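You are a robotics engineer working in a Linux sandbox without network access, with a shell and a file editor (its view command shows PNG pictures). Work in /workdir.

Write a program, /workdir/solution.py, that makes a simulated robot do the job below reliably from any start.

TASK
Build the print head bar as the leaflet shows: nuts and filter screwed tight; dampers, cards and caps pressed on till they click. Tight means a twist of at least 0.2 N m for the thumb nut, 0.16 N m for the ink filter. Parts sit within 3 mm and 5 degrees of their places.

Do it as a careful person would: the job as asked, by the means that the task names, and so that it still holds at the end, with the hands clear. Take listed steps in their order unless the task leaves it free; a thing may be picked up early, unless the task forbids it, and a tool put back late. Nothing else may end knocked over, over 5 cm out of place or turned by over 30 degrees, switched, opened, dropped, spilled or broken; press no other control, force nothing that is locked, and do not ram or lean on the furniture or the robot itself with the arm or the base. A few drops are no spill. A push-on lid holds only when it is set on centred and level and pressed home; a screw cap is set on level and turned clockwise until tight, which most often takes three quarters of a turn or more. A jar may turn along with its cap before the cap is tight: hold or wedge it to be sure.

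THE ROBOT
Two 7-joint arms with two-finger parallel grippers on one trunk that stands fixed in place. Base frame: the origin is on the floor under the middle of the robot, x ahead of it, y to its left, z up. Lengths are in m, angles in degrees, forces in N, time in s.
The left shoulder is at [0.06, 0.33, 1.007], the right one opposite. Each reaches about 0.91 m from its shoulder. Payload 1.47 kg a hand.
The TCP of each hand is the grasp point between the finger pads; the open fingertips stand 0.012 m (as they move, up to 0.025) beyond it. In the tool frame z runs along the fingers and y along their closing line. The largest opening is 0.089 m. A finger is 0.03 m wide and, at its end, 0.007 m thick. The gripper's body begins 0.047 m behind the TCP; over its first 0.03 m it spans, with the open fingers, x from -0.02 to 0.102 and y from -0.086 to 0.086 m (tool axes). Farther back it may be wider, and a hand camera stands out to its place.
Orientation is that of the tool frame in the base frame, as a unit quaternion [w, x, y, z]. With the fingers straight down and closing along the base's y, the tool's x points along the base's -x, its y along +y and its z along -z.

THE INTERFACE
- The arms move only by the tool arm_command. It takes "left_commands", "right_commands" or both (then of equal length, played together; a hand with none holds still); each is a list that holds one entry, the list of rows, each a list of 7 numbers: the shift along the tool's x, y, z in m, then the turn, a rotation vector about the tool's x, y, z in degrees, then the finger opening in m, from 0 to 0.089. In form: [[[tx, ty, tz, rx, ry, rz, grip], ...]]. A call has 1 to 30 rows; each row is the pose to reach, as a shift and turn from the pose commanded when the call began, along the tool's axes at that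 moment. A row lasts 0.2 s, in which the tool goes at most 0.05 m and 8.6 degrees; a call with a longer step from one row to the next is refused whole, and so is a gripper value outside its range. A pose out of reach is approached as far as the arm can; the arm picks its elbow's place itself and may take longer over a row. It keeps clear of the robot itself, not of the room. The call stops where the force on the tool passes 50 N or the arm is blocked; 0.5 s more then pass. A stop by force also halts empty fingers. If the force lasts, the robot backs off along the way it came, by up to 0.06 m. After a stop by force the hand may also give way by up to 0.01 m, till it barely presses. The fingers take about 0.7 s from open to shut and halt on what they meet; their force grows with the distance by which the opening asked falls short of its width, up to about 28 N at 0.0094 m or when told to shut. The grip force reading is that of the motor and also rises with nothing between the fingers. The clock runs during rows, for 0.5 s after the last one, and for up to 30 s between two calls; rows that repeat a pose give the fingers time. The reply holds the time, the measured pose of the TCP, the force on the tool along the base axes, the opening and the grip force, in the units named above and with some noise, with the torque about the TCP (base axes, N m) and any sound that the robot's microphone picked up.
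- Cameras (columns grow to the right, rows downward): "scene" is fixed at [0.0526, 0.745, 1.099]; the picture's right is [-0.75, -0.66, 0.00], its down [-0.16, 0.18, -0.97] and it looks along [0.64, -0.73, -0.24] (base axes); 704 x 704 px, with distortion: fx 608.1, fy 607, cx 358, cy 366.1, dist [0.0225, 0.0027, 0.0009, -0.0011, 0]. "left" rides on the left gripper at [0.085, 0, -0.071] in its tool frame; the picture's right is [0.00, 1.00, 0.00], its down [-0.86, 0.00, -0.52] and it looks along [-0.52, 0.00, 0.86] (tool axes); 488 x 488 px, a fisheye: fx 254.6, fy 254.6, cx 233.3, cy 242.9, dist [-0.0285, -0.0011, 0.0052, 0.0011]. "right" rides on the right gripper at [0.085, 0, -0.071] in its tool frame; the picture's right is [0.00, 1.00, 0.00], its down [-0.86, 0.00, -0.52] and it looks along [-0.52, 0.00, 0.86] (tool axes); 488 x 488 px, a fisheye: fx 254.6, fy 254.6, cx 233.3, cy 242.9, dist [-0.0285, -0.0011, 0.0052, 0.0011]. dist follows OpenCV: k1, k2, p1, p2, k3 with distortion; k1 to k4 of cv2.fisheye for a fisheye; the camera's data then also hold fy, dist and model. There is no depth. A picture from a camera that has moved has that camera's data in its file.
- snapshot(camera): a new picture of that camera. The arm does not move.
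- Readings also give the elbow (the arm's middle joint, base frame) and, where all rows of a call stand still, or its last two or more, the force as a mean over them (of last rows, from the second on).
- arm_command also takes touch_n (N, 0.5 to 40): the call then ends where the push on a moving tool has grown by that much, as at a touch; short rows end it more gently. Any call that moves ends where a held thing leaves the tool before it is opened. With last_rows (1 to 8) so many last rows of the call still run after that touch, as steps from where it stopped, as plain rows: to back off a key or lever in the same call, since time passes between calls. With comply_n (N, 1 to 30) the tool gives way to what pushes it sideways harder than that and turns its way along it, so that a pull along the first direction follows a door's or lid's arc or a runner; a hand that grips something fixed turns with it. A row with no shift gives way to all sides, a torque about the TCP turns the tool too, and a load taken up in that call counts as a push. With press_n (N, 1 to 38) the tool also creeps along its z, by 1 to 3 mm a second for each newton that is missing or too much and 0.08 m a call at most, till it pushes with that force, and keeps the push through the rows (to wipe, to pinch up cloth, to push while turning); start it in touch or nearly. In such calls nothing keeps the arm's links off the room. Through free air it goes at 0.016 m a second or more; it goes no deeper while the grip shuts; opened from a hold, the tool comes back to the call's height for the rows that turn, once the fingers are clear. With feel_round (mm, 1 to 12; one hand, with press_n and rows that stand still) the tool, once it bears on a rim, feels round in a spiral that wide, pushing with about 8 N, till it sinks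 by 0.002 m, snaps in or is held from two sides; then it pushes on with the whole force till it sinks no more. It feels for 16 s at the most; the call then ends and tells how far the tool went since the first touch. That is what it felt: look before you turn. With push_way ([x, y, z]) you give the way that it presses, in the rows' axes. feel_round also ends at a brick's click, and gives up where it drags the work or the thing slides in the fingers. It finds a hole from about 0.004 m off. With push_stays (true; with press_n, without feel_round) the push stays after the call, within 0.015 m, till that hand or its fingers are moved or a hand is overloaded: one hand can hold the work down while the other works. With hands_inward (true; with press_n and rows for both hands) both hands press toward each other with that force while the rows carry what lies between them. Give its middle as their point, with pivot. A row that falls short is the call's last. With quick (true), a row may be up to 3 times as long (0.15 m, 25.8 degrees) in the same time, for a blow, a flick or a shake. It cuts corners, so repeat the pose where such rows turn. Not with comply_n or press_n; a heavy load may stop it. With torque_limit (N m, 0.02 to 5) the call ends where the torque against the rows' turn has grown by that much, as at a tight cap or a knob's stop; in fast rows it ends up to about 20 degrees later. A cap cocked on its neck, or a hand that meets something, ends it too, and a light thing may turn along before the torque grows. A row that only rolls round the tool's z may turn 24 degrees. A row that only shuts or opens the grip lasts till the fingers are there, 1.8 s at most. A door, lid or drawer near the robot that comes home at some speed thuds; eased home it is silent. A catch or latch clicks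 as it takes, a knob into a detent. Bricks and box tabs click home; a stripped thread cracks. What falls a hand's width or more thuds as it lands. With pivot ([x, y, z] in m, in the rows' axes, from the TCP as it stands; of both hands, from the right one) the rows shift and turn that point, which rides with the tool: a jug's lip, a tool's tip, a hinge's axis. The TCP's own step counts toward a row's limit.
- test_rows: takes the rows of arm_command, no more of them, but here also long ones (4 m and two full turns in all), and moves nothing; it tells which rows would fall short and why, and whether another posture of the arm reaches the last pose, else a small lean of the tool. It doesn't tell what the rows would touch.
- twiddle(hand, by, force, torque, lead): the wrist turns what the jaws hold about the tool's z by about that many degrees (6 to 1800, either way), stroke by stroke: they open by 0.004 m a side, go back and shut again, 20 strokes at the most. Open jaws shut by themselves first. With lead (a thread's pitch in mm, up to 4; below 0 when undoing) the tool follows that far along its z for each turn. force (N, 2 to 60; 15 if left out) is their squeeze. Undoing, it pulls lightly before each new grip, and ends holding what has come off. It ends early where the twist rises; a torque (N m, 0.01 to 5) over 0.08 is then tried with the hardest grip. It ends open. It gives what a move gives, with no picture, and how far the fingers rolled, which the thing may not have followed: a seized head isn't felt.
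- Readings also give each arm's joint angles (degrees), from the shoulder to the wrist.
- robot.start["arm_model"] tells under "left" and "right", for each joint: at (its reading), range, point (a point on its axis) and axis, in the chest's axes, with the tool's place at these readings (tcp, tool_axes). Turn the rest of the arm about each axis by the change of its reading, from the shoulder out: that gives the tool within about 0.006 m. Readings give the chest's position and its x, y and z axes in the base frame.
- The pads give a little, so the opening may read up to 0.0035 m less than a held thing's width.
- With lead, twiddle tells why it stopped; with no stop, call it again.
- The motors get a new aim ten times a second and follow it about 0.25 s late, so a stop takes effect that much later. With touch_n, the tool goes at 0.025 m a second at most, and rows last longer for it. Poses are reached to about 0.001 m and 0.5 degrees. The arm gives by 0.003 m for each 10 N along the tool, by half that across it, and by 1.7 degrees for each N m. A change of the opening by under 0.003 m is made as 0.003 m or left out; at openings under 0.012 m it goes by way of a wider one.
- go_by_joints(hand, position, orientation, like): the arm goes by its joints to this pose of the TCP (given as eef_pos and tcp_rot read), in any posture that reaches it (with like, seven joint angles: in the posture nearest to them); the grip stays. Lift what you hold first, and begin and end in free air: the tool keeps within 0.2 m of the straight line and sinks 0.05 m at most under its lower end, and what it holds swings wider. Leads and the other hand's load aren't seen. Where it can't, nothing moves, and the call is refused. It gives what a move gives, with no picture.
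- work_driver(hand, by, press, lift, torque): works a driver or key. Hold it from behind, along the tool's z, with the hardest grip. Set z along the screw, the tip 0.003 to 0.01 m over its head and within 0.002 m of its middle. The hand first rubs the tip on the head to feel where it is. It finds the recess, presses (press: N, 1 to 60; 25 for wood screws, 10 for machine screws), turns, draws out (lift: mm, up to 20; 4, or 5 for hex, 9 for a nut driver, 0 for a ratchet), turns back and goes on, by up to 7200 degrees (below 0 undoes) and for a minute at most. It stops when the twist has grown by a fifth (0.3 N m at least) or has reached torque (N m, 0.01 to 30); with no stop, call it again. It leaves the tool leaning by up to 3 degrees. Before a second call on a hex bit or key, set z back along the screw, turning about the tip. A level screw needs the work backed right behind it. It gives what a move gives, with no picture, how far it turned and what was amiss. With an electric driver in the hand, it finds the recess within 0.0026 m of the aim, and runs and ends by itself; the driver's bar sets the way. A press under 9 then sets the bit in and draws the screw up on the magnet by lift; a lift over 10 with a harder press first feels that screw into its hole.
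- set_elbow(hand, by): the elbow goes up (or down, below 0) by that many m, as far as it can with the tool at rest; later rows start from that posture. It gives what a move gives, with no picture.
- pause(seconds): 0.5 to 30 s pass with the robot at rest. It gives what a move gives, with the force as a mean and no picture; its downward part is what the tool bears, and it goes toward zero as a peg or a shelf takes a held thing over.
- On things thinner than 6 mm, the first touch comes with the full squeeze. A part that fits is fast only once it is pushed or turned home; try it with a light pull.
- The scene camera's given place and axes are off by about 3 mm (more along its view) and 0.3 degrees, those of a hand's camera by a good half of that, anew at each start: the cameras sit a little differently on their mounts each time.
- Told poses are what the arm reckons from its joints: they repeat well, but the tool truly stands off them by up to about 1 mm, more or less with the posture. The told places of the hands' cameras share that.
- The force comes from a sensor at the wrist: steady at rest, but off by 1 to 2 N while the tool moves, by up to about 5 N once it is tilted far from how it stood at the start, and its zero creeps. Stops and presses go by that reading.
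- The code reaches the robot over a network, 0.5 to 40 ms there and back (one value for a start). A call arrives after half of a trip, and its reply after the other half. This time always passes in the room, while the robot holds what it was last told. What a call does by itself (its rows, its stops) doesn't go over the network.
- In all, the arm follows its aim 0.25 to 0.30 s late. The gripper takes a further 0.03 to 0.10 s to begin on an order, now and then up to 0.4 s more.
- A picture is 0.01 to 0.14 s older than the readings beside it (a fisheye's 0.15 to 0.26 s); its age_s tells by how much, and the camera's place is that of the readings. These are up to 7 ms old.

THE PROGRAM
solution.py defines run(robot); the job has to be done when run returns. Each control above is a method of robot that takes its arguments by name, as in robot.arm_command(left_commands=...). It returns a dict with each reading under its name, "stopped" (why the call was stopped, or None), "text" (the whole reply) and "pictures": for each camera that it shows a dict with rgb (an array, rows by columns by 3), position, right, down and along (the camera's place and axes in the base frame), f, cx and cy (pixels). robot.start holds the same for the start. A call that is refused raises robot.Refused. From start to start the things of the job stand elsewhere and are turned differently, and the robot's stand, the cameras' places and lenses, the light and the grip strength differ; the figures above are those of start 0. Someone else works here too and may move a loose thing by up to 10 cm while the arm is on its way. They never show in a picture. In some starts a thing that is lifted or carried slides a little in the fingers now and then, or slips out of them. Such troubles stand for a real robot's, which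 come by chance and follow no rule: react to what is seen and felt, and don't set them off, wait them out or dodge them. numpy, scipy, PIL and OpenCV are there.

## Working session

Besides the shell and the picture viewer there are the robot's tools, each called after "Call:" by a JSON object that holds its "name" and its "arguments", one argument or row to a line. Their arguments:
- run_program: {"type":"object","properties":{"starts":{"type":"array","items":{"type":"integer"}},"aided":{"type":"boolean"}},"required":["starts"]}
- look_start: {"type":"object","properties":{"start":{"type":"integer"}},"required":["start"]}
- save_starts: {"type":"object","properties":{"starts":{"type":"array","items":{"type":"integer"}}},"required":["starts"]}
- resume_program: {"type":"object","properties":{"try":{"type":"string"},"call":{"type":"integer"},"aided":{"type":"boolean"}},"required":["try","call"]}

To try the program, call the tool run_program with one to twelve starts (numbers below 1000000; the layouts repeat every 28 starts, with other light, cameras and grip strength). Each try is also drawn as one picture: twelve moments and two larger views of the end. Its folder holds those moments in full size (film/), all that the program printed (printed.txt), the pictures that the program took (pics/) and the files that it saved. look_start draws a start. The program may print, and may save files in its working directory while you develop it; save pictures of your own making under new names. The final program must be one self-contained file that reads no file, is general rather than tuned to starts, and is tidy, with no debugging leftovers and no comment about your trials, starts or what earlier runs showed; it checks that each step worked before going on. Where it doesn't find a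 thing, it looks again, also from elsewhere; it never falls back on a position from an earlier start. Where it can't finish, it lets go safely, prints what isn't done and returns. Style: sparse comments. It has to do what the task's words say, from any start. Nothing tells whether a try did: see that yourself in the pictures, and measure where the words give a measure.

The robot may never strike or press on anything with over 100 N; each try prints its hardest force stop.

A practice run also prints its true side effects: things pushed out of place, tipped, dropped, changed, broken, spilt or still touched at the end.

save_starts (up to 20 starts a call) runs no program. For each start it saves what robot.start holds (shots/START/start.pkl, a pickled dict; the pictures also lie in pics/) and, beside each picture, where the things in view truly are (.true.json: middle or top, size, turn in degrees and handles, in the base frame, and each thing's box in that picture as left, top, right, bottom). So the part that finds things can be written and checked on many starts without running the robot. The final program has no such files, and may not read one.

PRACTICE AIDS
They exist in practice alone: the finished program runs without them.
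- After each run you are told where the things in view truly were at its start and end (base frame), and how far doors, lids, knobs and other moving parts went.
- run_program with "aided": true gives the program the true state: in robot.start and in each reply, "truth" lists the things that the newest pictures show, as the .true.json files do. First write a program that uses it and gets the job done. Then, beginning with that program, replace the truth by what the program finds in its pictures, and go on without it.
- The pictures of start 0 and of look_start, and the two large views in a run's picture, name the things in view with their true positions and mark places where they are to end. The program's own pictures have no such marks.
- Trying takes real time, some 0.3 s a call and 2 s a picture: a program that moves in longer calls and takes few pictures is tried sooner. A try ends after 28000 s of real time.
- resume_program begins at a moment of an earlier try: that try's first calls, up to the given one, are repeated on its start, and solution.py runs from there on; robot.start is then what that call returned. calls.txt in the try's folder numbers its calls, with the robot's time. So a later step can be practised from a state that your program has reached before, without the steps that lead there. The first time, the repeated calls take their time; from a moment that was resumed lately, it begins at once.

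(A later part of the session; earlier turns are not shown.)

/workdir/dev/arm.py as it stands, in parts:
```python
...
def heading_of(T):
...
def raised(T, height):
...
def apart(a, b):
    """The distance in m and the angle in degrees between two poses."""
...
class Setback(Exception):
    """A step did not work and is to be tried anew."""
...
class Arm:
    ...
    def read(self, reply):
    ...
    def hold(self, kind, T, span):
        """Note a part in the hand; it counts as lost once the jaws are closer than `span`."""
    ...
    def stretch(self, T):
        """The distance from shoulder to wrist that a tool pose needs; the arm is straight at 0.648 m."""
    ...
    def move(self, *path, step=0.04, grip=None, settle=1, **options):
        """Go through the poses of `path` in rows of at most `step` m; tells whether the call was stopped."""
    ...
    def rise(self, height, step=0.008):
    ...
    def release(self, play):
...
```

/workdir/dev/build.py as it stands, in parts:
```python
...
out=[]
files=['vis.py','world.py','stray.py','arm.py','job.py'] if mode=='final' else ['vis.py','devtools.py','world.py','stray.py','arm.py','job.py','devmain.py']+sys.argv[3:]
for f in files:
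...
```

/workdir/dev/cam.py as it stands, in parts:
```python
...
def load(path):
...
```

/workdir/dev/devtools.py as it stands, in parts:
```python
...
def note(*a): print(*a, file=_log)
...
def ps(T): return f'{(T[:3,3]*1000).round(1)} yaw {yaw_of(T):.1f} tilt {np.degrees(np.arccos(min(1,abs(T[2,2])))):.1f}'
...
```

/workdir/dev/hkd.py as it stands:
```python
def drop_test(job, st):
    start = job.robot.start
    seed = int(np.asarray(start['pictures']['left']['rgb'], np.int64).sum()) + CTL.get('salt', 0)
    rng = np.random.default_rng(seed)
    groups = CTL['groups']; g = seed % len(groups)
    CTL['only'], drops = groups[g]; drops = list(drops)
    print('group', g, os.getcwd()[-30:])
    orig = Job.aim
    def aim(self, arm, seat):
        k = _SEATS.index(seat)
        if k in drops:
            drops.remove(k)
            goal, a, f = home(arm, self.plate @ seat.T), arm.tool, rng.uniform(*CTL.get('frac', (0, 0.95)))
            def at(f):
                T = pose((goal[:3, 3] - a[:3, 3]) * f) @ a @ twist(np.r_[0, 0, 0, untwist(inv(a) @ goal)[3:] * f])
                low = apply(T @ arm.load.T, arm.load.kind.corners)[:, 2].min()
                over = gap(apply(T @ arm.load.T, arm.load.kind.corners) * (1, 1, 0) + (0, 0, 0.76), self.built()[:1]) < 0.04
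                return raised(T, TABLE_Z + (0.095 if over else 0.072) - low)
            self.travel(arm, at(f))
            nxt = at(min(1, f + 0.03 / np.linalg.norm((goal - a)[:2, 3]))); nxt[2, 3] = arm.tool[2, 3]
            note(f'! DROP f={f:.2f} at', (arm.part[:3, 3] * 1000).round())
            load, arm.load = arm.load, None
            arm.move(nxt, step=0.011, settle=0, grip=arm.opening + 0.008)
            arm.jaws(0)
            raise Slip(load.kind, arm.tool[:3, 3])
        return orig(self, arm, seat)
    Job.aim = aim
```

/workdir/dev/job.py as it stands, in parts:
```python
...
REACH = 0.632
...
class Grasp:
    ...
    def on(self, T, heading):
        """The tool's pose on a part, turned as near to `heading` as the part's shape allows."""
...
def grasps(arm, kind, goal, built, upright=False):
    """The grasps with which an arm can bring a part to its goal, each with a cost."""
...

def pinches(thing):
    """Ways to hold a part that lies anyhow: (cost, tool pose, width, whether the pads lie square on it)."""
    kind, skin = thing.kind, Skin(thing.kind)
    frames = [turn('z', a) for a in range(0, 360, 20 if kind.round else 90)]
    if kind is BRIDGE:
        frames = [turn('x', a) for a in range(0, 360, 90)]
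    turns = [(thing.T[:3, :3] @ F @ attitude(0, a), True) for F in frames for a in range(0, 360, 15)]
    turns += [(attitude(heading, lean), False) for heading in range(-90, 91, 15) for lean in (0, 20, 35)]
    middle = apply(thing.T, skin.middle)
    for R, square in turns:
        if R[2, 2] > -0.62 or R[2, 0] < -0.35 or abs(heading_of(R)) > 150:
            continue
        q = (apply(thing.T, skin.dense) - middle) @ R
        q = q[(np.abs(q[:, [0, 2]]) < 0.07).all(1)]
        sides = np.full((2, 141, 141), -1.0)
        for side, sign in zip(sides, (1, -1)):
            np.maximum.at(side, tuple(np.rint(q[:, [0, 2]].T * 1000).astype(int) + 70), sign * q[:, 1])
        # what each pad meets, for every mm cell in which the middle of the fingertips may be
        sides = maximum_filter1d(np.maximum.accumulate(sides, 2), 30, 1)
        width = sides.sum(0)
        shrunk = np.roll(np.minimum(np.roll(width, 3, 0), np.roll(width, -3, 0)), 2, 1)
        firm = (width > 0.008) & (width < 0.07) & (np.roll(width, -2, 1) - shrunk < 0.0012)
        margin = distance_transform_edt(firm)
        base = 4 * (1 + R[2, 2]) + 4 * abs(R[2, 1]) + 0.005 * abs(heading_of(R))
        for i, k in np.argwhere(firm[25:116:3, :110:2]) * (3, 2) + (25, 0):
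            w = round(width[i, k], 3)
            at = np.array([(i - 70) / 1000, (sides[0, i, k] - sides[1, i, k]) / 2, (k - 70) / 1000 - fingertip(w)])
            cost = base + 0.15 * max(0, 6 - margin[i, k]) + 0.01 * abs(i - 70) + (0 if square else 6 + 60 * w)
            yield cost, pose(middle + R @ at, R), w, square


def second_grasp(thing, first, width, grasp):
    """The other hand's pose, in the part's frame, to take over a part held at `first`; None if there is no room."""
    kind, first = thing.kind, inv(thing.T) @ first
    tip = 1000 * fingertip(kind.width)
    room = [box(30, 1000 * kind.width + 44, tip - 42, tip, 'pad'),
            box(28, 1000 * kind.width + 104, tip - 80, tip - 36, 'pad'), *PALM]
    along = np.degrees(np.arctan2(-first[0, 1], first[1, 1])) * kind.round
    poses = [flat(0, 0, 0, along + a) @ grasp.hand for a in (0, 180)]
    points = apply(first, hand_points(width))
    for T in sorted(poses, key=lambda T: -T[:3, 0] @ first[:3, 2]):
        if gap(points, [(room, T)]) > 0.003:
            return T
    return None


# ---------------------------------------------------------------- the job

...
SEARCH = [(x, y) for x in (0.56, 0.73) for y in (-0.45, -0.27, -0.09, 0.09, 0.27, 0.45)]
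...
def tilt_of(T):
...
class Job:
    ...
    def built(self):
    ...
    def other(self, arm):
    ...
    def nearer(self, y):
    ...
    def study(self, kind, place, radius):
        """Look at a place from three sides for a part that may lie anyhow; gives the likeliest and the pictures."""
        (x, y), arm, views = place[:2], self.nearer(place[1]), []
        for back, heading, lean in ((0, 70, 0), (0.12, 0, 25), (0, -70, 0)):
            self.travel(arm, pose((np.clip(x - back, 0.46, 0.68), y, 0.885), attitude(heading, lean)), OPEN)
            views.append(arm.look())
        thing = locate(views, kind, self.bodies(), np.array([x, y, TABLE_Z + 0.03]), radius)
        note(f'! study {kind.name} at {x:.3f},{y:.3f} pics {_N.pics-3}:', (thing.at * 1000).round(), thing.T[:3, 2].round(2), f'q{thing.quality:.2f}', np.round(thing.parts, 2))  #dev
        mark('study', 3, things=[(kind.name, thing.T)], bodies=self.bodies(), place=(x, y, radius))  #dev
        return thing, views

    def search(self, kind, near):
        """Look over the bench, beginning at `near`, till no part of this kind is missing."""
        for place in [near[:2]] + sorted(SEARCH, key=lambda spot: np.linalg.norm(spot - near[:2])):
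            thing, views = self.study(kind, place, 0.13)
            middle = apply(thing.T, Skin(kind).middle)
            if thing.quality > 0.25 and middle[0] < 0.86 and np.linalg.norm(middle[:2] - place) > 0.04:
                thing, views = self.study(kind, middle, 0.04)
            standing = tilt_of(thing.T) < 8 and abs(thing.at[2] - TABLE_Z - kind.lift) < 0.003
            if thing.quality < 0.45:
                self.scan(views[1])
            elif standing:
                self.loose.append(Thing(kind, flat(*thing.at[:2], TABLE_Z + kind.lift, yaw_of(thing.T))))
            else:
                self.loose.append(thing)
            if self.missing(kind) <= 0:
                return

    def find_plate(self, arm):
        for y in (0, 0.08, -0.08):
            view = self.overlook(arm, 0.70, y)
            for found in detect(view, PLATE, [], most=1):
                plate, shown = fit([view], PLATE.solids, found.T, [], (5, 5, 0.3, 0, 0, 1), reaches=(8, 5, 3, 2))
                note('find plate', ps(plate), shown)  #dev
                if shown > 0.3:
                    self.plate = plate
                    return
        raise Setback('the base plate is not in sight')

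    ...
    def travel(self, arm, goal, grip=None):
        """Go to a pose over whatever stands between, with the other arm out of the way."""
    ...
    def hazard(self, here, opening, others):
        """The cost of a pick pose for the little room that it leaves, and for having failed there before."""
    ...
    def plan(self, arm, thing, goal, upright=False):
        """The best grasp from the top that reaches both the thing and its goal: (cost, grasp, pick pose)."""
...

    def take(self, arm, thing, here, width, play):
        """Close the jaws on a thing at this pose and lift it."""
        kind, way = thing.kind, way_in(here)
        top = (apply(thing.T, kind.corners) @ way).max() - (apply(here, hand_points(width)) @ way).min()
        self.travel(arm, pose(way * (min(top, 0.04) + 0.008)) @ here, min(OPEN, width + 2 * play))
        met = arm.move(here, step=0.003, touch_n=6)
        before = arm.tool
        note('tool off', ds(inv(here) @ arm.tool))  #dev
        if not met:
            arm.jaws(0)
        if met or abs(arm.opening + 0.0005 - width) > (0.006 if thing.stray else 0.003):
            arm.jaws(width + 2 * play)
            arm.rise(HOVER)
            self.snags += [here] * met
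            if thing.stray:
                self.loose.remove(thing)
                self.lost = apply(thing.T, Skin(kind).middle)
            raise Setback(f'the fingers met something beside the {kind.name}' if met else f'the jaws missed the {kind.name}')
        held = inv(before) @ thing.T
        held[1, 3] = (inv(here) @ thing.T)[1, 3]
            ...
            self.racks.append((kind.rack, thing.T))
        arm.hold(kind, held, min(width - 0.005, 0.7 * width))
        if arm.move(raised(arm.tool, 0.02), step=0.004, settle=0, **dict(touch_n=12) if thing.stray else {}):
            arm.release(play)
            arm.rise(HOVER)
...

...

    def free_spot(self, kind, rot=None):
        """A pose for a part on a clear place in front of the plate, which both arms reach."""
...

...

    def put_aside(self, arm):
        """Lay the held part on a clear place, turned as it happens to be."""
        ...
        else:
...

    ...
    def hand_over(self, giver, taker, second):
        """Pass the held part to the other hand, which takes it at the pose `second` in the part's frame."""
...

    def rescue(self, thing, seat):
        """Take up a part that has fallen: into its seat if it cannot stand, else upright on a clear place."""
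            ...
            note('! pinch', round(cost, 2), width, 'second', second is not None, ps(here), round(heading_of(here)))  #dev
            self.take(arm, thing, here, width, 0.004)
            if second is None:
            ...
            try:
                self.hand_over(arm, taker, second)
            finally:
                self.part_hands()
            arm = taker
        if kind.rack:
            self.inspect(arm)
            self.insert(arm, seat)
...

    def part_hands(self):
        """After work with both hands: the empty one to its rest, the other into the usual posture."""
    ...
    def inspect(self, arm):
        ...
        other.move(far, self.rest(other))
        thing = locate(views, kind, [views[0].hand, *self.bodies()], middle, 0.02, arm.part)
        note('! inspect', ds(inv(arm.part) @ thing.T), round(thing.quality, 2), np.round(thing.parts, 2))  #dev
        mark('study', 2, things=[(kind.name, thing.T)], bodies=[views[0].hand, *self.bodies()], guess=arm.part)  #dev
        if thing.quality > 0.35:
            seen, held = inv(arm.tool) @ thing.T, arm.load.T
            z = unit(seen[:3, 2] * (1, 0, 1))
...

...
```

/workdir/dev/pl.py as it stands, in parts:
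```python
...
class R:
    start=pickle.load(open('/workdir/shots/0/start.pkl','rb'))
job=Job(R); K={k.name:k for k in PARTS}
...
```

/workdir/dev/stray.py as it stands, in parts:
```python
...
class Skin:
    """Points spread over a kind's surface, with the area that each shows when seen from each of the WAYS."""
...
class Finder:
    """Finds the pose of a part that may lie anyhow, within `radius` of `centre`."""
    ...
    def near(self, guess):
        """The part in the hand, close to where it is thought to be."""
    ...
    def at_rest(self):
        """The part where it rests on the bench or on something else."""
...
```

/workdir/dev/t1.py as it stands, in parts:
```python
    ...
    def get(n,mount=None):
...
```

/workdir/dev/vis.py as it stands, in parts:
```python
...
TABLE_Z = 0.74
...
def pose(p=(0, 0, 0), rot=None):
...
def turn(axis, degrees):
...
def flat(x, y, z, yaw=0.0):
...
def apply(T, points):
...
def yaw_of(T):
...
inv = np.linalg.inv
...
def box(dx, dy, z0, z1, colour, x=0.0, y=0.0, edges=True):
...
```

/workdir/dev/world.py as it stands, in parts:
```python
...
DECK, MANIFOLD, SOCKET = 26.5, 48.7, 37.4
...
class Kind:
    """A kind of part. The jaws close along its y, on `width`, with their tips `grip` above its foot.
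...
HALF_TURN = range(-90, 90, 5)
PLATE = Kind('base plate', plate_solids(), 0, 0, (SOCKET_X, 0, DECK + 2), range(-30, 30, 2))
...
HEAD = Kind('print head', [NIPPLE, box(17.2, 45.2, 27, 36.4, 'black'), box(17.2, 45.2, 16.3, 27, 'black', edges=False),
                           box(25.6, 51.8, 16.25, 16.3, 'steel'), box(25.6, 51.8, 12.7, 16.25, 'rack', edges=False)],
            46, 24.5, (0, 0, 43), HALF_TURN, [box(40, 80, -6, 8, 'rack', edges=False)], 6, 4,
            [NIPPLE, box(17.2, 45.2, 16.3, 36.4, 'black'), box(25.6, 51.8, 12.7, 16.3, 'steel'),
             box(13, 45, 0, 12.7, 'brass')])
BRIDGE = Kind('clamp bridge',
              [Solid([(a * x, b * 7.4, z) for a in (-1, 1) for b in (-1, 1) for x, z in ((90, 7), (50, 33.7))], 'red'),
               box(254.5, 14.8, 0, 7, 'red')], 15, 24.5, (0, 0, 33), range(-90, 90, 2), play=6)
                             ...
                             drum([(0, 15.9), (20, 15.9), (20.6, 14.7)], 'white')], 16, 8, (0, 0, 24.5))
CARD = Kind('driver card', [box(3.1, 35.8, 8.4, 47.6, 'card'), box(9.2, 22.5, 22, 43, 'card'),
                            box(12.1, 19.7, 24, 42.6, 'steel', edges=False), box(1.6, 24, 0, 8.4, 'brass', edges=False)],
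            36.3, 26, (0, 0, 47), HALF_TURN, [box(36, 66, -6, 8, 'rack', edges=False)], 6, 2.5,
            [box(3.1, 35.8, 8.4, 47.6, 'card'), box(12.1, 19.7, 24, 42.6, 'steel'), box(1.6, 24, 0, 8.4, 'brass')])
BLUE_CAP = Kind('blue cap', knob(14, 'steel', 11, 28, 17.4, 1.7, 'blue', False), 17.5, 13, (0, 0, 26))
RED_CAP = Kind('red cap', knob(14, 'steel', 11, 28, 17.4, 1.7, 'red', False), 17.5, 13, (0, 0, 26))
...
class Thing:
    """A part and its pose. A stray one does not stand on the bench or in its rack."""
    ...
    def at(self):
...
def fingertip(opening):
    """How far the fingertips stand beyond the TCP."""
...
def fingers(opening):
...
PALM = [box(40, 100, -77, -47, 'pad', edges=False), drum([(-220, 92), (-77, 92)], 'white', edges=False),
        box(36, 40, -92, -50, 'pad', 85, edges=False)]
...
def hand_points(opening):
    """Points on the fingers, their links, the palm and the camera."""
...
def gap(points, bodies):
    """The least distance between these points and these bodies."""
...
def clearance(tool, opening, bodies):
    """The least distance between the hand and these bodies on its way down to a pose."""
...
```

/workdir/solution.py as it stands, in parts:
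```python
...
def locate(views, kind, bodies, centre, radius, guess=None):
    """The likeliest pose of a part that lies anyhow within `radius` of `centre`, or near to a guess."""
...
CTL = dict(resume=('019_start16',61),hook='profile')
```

View /workdir/v/m.png

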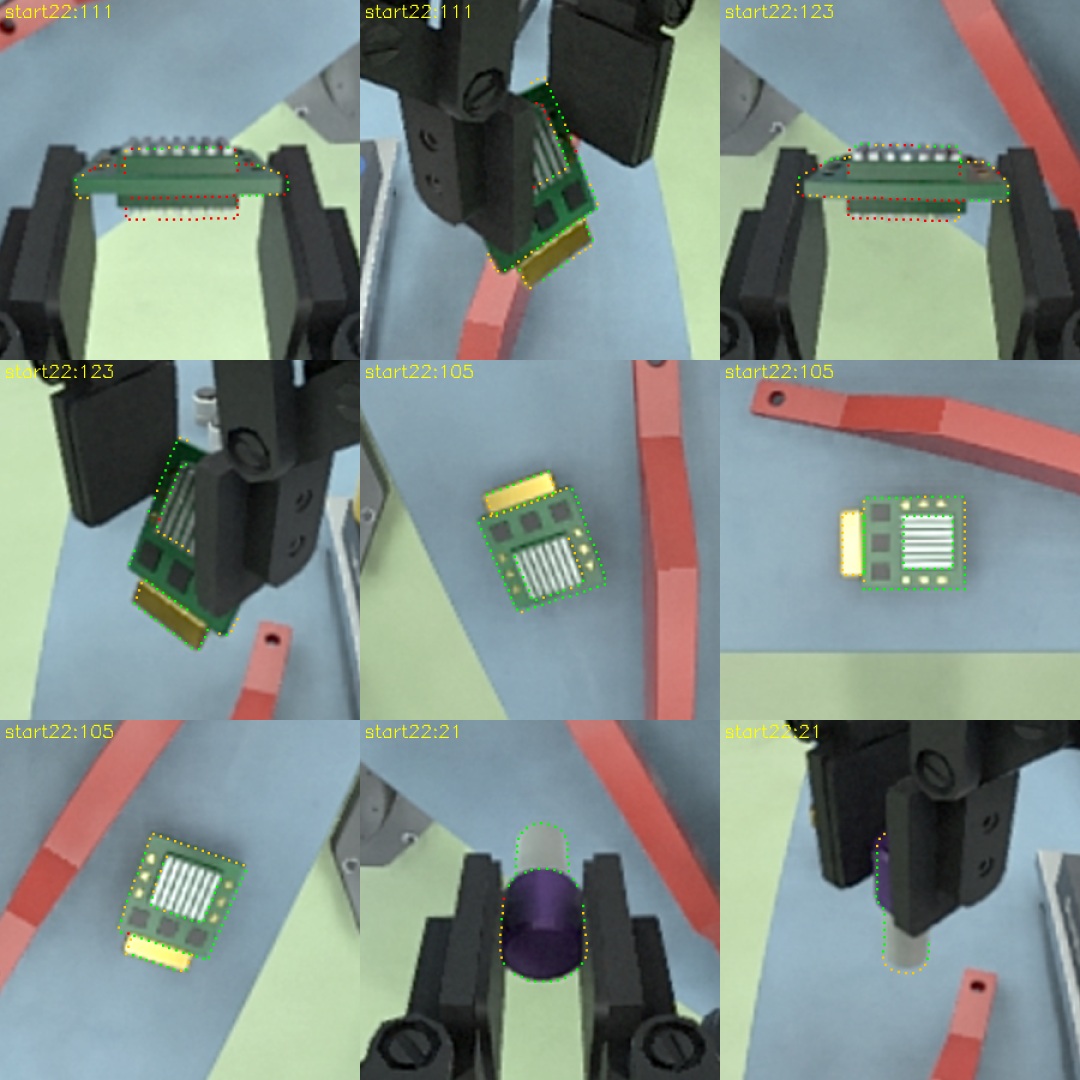

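```bash
cd /workdir/dev; python3 - <<'EOF'
s=open('world.py').read()
a=s.index("CARD = Kind("); b=s.index("BLUE_CAP = ")
s=s[:a]+'''CARD = Kind('driver card', [box(3.1, 35.8, 8.4, 47.6, 'card'), box(9.2, 22.5, 22, 43, 'card'),
                            box(12.1, 19.7, 24, 42.6, 'steel', edges=False),
                            box(1.6, 24, 0, 8.4, 'brass', edges=False)],
            36.3, 26, (0, 0, 47), HALF_TURN, [box(36, 66, -6, 8, 'rack', edges=False)], 6, 2.5)
'''+s[b:]
open('world.py','w').write(s)

s=open('job.py').read()
def rep(a,b,n=1):
    global s
    assert s.count(a)>=1,a
    assert n==0 or s.count(a)==n,(a,s.count(a))
    s=s.replace(a,b)
rep("""        for i, k in np.argwhere(firm[25:116:3, :110:2]) * (3, 2) + (25, 0):""",
    """        for i, k in np.argwhere(margin[16:125:3, :110:2] >= 3) * (3, 2) + (16, 0):""")
rep("0.15 * max(0, 6 - margin[i, k])","0.5 * max(0, 6 - margin[i, k])")
a=s.index("def second_grasp"); b=s.index("# ---------------------------------------------------------------- the job")
s=s[:a]+'''def second_grasp(thing, first, width, grasp):
    """A cost and the other hand's pose, in the part's frame, to take over a part that is held at `first`."""
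    kind, first = thing.kind, inv(thing.T) @ first
    room = fingers(kind.width) + fingers(kind.width + 0.016) + PALM
    along = np.degrees(np.arctan2(-first[0, 1], first[1, 1])) * kind.round
    points = apply(first, np.vstack([hand_points(width), hand_points(width + 0.01)]))
    for higher in {BRIDGE: (0,), HEAD: (0, 0.003)}.get(kind, (0, 0.003, 0.006)):
        poses = [flat(0, 0, higher, along + a) @ grasp.hand for a in (0, 180)]
        for T in sorted(poses, key=lambda T: -T[:3, 0] @ first[:3, 2]):
            if gap(points, [(room, T)]) > 0.003:
                return 150 * higher, T
    return 6, None


'''+s[b:]

a=s.index("        thing = locate(views, kind, self.bodies(), np.array"); b=s.index("        note(f'! study")
s=s[:a]+"        thing = Finder(views, kind, self.bodies(), np.array([x, y, TABLE_Z + 0.03]), radius).at_rest()\n"+s[b:]
a=s.index("    def search("); b=s.index("    def find_plate")
s=s[:a]+'''    def search(self, kind, near):
        """Look over the bench, beginning at `near`, till one more part of this kind is found."""
        found = []
        for place in [near[:2]] + sorted(SEARCH, key=lambda spot: np.linalg.norm(spot - near[:2])):
            thing = self.study(kind, place, 0.13)
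            if thing.quality > 0.25 and np.linalg.norm(middle_of(thing)[:2] - place) > 0.05:
                thing = self.study(kind, middle_of(thing), 0.04)
            found.append(thing)
            if thing.quality > 0.45:
                break
        thing = max(found, key=lambda t: t.quality)
        if tilt_of(thing.T) < 12 and abs(thing.at[2] - TABLE_Z - kind.lift) < 0.003:
            thing = Thing(kind, flat(*thing.at[:2], TABLE_Z + kind.lift, yaw_of(thing.T)), thing.quality)
        if thing.quality > 0.3:
            self.loose.append(thing)

'''+s[b:]
rep("may lie anyhow; gives the likeliest and the pictures.","may lie anyhow; gives the likeliest.")
rep("        return thing, views\n","        return thing\n")
rep("thing = locate(views, kind, [views[0].hand, *self.bodies()], middle, 0.02, arm.part)","thing = Finder(views, kind, [views[0].hand, *self.bodies()], middle, 0.02).near(arm.part)")
rep("        if thing.quality > 0.35:\n            seen","        if thing.quality > 0.25:\n            seen")
rep("self.lost = apply(thing.T, Skin(kind).middle)","self.lost = middle_of(thing)")
rep("    middle = apply(thing.T, skin.middle)\n","    middle = middle_of(thing)\n")
rep('''def pinches(thing):''','''def middle_of(thing):
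    return apply(thing.T, Skin(thing.kind).middle)


def pinches(thing):''')

a=s.index("    def rescue("); b=s.index("            self.take(arm, thing, here, width, 0.004)")
s=s[:a]+'''    def plan_pinch(self, arm, thing, goal):
        """The best way to take up a part that lies: (cost, pose, width, the other hand's pose on it, if any)."""
        kind, best, others = thing.kind, (np.inf, None, None, None), self.bodies(but=thing)
        nozzles = [(HEAD.shape[-1:], thing.T)] * (kind is HEAD)
        grasp = min(grasps(self.other(arm), kind, goal, self.built()), key=lambda option: option[0])[1]
        for cost, here, width, square in sorted(pinches(thing), key=lambda option: option[0]):
            if cost < best[0] and arm.stretch(here) < REACH:
                cost += self.hazard(here, width + 0.008, others) + 20 * (clearance(here, width, nozzles) < 0.002)
                if cost < best[0]:
                    more, second = second_grasp(thing, here, width, grasp) if square else (6, None)
                    best = min(best, (cost + more, here, width, second), key=lambda plan: plan[0])
        return best

    def rescue(self, thing, seat):
        """Take up a part that has fallen: into its seat if it cannot stand, else upright on a clear place."""
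        kind, arm = thing.kind, self.nearer(thing.at[1])
        goal = self.plate @ seat.T if kind.rack else self.free_spot(kind, but=thing)
        cost, grasp, here = self.plan(arm, thing, goal)
        if cost < 10 and tilt_of(thing.T) < 45:
            note('! direct', round(cost, 2), grasp.lean, grasp.shift)  #dev
            thing.T = here @ inv(grasp.hand)
            self.take(arm, thing, here, kind.width, kind.play)
        else:
            cost, here, width, second = self.plan_pinch(arm, thing, goal)
            if here is None:
                raise Setback(f'the {kind.name} lies out of reach')
            note('! pinch', round(cost, 2), width, 'second', second is not None, ps(here), round(heading_of(here)))  #dev
'''+s[b:]
rep("""            try:
                self.hand_over(arm, taker, second)
            finally:
                self.part_hands()
            arm = taker
""","""            try:
                self.hand_over(arm, self.other(arm), second)
            finally:
                self.part_hands()
            arm = self.other(arm)
""")
a=s.index("    def free_spot"); b=s.index("    def put_aside")
s=s[:a]+'''    def free_spot(self, kind, rot=None, but=None):
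        """A pose for a part on a clear place, if possible in front of the plate, where both arms reach."""
        rot = turn('z', 90 * (kind is BRIDGE)) if rot is None else rot
        points, bodies = Skin(kind).points @ rot.T, self.bodies(but)
        points, foot = points - points.mean(0) * (1, 1, 0), -points.mean(0) * (1, 1, 0)
        level = TABLE_Z - (kind.corners @ rot[2]).min()

        def merit(spot):
            snags = sum(np.linalg.norm(T[:2, 3] - spot[:2]) < 0.03 for T in self.snags)
            return (min(0.03, gap(points + spot, bodies)) - 0.01 * snags - 0.05 * abs(spot[0] - 0.55)
                    - 0.01 * abs(spot[1]) - 0.05 * max(0.0, abs(spot[1]) - 0.15))

        spots = [(x, y, level) for x in np.arange(0.52, 0.6, 0.015) for y in np.arange(-0.42, 0.43, 0.02)]
        return pose(foot + max(spots, key=merit), rot)

    def set_down(self, arm, goal):
        """Lower the held part on the bench and let it go."""
        kind = arm.load.kind
        self.travel(arm, raised(goal, 0.012))
        arm.move(raised(goal, -0.008), step=0.0012, touch_n=3)
        T = arm.part
        if arm.tool[2, 3] > goal[2, 3] + 0.006 and not any(apart(goal, snag)[0] < 0.15 for snag in self.snags[-1:]):
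            self.snags.append(goal)
            arm.rise(0.02)
            raise Setback(f'the {kind.name} met something on its way down')
        arm.release(0.005)
        arm.rise(0.035)
        if tilt_of(T) < 5 and not kind.rack:
            self.loose.append(Thing(kind, flat(*T[:2, 3], TABLE_Z, yaw_of(T))))
        else:
            self.lost = apply(T, Skin(kind).middle)

'''+s[b:]
rep("""        arm.hold(kind, held, min(width - 0.005, 0.7 * width))
        if arm.move(raised(arm.tool, 0.02), step=0.004, settle=0, **dict(touch_n=12) if thing.stray else {}):""",
"""        arm.hold(kind, held, min(width - 0.005, 0.7 * width))
        out = pose(self.way_out(thing)) @ arm.tool
        if arm.move(out, raised(out, 0.02), step=0.004, settle=0, **dict(touch_n=12) if thing.stray else {}):""")
rep("""    def take(self, arm""","""    def way_out(self, thing):
        \"\"\"The shift that brings a part out from under the plate's edge.\"\"\"
        local = apply(inv(self.plate) @ thing.T, thing.kind.corners)
        depth = PLATE.half + 0.003 - np.abs(local[:, :2])
        under = (depth > 0).all(1) & (local[:, 2] < (DECK - 8) / 1000)
        if not thing.stray or not under.any():
            return np.zeros(3)
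        axis = depth[under].max(0).argmin()
        return self.plate[:3, axis] * np.sign(local[under, axis].mean()) * depth[under, axis].max()

    def take(self, arm""")
open('job.py','w').write(s)
EOF
cat > pp.py <<'EOF'
# planner on canonical lying poses
import sys,time,pickle,builtins
builtins.note=lambda *a:None; builtins.trace=lambda *a:None
from job import *
class R:
    start=pickle.load(open('/workdir/shots/0/start.pkl','rb'))
def stable(kind):
    h=ConvexHull(kind.corners); c=Skin(kind).middle; out=[]
    for eq in np.unique(h.equations.round(4),axis=0):
        n=eq[:3]; on=kind.corners[np.abs(kind.corners@n+eq[3])<2e-4]
        R=Rotation.align_vectors([[0,0,-1]],[n])[0].as_matrix(); q=on@R.T
        try: e=ConvexHull(q[:,:2]).equations
        except Exception: continue
        m=-(e[:,:2]@(R@c)[:2]+e[:,2]).max()
        if m>(-0.0005 if kind.round else 0.001) and not any(abs(o[2,2]-R[2,2])<.05 and (kind.round or abs(abs(o[2,0])-abs(R[2,0]))<.1) for o in out): out.append(R)
    return out
job=Job(R); job.plate=flat(0.69,0,0.74); job.busy=job.arms[0]
for name in sys.argv[1:]:
    k=int(name); seat=job.seats[k]; kind=seat.kind
    for s in job.seats: s.filled=job.seats.index(s)<k
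    for R0 in stable(kind):
        if R0[2,2]>.99 and not kind.rack: continue
        line=f'{k} {kind.name[-6:]} up={R0[2].round(1)}:'; t=time.time()
        for yaw in (10,100,190,280,55):
            rot=turn('z',yaw)@R0; T=pose((0.55,0.1,TABLE_Z-(kind.corners@rot[2]).min()),rot); T[:2,3]-=(rot@Skin(kind).middle)[:2]
            if kind is BRIDGE: T[1,3]+=.2
            th=Thing(kind,T,1,True); job.loose=[th]; goal=job.plate@seat.T if kind.rack else job.free_spot(kind,but=th); arm=job.arms[0]
            c,g,here=job.plan(arm,th,goal)
            if c<10 and tilt_of(T)<45: line+=f' | D{c:.1f}'; continue
            c,here,w,second=job.plan_pinch(arm,th,goal)
            if here is None: line+=' | none'; continue
            loc=inv(T)@here; tip=apply(loc,[0,0,fingertip(w)])*1000
            line+=f" | {c:.1f} w{w*1000:.0f} {'T' if second is not None else 'F'} l{tilt_of(here@pose(rot=np.diag([1,-1,-1]))):.0f} h{heading_of(here):.0f}"
        print(line,f'{(time.time()-t)/5:.0f}s',flush=True)
EOF
(python3 pp.py 0 2 4 5 7 > /tmp/a.txt 2>&1 &) ; timeout 560 python3 pp.py 11 15 17 18 19; sleep 5; cat /tmp/a.txt
```

```text
11 r card up=[1. 0. 0.]: | 0.3 w36 T l0 h10 | 0.6 w36 T l0 h-80 | 0.3 w36 T l0 h10 | 0.6 w36 T l0 h-80 | 0.5 w36 T l0 h55 1s
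11 r card up=[0. 1. 0.]: | 2.5 w12 T l45 h-80 | 2.2 w12 T l45 h10 | 3.3 w12 T l30 h100 | 6.1 w12 F l0 h10 | 2.3 w12 T l45 h-35 14s
11 r card up=[-0.  0. -1.]: | 0.0 w36 T l0 h10 | 0.1 w12 T l0 h10 | 0.1 w36 T l0 h10 | 0.1 w12 T l0 h10 | 0.2 w12 T l0 h-35 0s
15 ue cap up=[1.  0.1 0. ]: | 1.9 w14 T l7 h17 | 2.1 w14 T l7 h-73 | 1.9 w14 T l7 h17 | 2.2 w14 T l7 h-73 | 2.1 w14 T l7 h62 3s
15 ue cap up=[-0.  0. -1.]: | 1.1 w14 T l0 h10 | 1.0 w14 T l0 h-0 | 1.1 w14 T l0 h10 | 1.0 w14 T l0 h-0 | 1.0 w14 T l0 h-5 19s
17 sensor up=[1.  0.1 0.1]: | 1.7 w12 T l12 h17 | 2.1 w12 T l12 h107 | 1.8 w12 T l12 h17 | 1.9 w12 T l12 h-73 | 1.9 w12 T l12 h62 2s
17 sensor up=[0. 0. 1.]: | D0.0 | D0.0 | D0.0 | D0.0 | D0.0 0s
17 sensor up=[-0.  0. -1.]: | 0.0 w12 T l0 h10 | 0.0 w12 T l0 h-0 | 0.1 w12 T l0 h10 | 0.0 w12 T l0 h-0 | 0.0 w12 T l0 h-5 1s
18 heater up=[1.  0.1 0. ]: | 1.4 w10 T l7 h17 | 1.7 w10 T l7 h-73 | 1.4 w10 T l7 h17 | 1.7 w10 T l7 h-73 | 1.6 w10 T l7 h62 2s
18 heater up=[0. 0. 1.]: | D0.0 | D0.0 | D0.0 | D0.0 | D0.0 0s
18 heater up=[-0.  0. -1.]: | 0.0 w10 T l0 h10 | 0.0 w10 T l0 h-0 | 0.1 w10 T l0 h10 | 0.0 w10 T l0 h-0 | 0.0 w10 T l0 h-5 1s
19 filter up=[1.  0.1 0. ]: | 0.9 w30 T l7 h17 | 1.3 w30 T l7 h107 | 1.3 w30 T l7 h17 | 1.1 w30 T l7 h-73 | 1.1 w30 T l7 h62 4s
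19 filter up=[-0.  0. -1.]: | 0.0 w30 T l0 h10 | 0.0 w29 T l0 h-0 | 0.1 w30 T l0 h10 | 0.0 w29 T l0 h-0 | 0.0 w30 T l0 h-5 1s
0 t head up=[ 1.   0.  -0.2]: | 0.3 w52 T l12 h10 | 0.7 w52 T l12 h100 | 0.6 w52 T l3 h10 | 0.6 w52 T l12 h-80 | 0.5 w52 T l12 h55 2s
0 t head up=[ 0.   1.  -0.2]: | 0.5 w26 T l6 h-80 | 0.1 w26 T l6 h10 | 0.5 w26 T l6 h-80 | 0.1 w26 T l6 h10 | 0.3 w26 T l6 h-35 1s
0 t head up=[0.  1.  0.3]: | 0.6 w26 T l0 h100 | 0.6 w26 T l30 h10 | 0.5 w26 T l0 h-80 | 0.1 w26 T l0 h10 | 0.8 w26 T l30 h-35 4s
0 t head up=[ 0.   0.3 -0.9]: | 0.4 w26 T l5 h-80 | 0.1 w26 T l5 h10 | 0.4 w26 T l5 h-80 | 0.1 w26 T l5 h10 | 0.2 w26 T l5 h-35 1s
0 t head up=[0. 0. 1.]: | D0.4 | D0.4 | D0.4 | D0.4 | D0.4 0s
0 t head up=[-0.  0. -1.]: | 0.1 w52 T l0 h10 | 0.1 w26 T l0 h10 | 0.1 w52 T l0 h10 | 0.1 w26 T l0 h10 | 0.2 w26 T l0 h-35 1s
2 t head up=[ 1.   0.  -0.2]: | 0.3 w52 T l12 h10 | 0.6 w52 T l12 h-80 | 0.3 w52 T l12 h10 | 0.6 w52 T l12 h-80 | 0.5 w52 T l12 h55 2s
2 t head up=[ 0.   1.  -0.2]: | 0.5 w26 T l6 h-80 | 0.1 w26 T l6 h10 | 0.5 w26 T l6 h-80 | 0.1 w26 T l6 h10 | 0.3 w26 T l6 h-35 1s
2 t head up=[0.  1.  0.3]: | 0.6 w26 T l0 h100 | 0.3 w26 T l15 h10 | 0.5 w26 T l0 h-80 | 0.1 w26 T l0 h10 | 0.4 w26 T l15 h-35 4s
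2 t head up=[ 0.   0.3 -0.9]: | 0.4 w26 T l5 h-80 | 0.1 w26 T l5 h10 | 0.4 w26 T l5 h-80 | 0.1 w26 T l5 h10 | 0.2 w26 T l5 h-35 1s
2 t head up=[0. 0. 1.]: | D0.4 | D0.4 | D0.4 | D0.4 | D0.4 0s
2 t head up=[-0.  0. -1.]: | 0.0 w52 T l0 h10 | 0.1 w26 T l0 h10 | 0.1 w52 T l0 h10 | 0.1 w26 T l0 h10 | 0.2 w26 T l0 h-35 1s
4 bridge up=[0. 1. 0.]: | 0.4 w34 T l0 h10 | 0.7 w34 T l0 h-80 | 0.4 w34 T l0 h10 | 0.7 w34 T l0 h-80 | 0.6 w34 T l0 h55 2s
4 bridge up=[-0.  0. -1.]: | 0.0 w15 T l0 h10 | 0.4 w15 T l0 h-80 | 0.1 w15 T l0 h10 | 0.4 w15 T l0 h-80 | 0.3 w15 T l0 h55 1s
5 mb nut up=[1.  0.1 0. ]: | 0.9 w13 T l7 h17 | 1.2 w13 T l7 h-73 | 0.9 w13 T l7 h17 | 1.2 w13 T l7 h-73 | 1.1 w13 T l7 h62 1s
5 mb nut up=[0.9 0.1 0.3]: | 1.8 w13 T l8 h15 | 2.1 w13 T l8 h-75 | 1.8 w13 T l8 h15 | 2.1 w13 T l8 h-75 | 2.1 w13 T l8 h60 5s
5 mb nut up=[ 0.7  0.1 -0.7]: | 1.1 w13 T l16 h23 | 1.4 w13 T l5 h-67 | 1.2 w13 T l5 h23 | 1.3 w13 T l16 h-67 | 1.3 w13 T l16 h68 4s
5 mb nut up=[-0.  0. -1.]: | 0.0 w13 T l0 h10 | 0.0 w13 T l0 h-0 | 0.1 w13 T l0 h10 | 0.0 w13 T l0 h-0 | 0.0 w13 T l0 h-5 1s
7 damper up=[1.  0.1 0. ]: | 1.7 w16 T l7 h17 | 2.0 w16 T l7 h-73 | 1.7 w16 T l7 h17 | 2.0 w16 T l7 h-73 | 1.9 w16 T l7 h62 2s
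7 damper up=[-0.  0. -1.]: | 0.5 w16 T l0 h10 | 0.5 w16 T l0 h-0 | 0.5 w16 T l0 h10 | 0.5 w16 T l0 h-0 | 0.5 w16 T l0 h-5 12s
```

```bash
cd /workdir/dev; python3 - <<'EOF'
s=open('hkd.py').read()
a=s.index("    start = job.robot.start"); b=s.index("    CTL['only'], drops")
s=s[:a]+'''    import re
    n = int(re.search(r'start(\\d+)', os.getcwd())[1])
    rng = np.random.default_rng(n + CTL.get('salt', 0))
    groups = CTL['groups']; g = n % len(groups)
'''+s[b:]
s=s.replace("    print('group', g, os.getcwd()[-30:])\n","")
open('hkd.py','w').write(s)
EOF
python3 build.py dev "dict(hook='drop_test',tries=6,limit=1300,groups=[([0,1,2,3,4],[0,1,2,3,4]),([0,1,2,3,4],[0,1,2,3,4]),(list(range(9)),[4,5,6,7,8]),([11,12,15,17,18],[11,12,15,17,18])])" hkd.py
```

```text
(no output)
```

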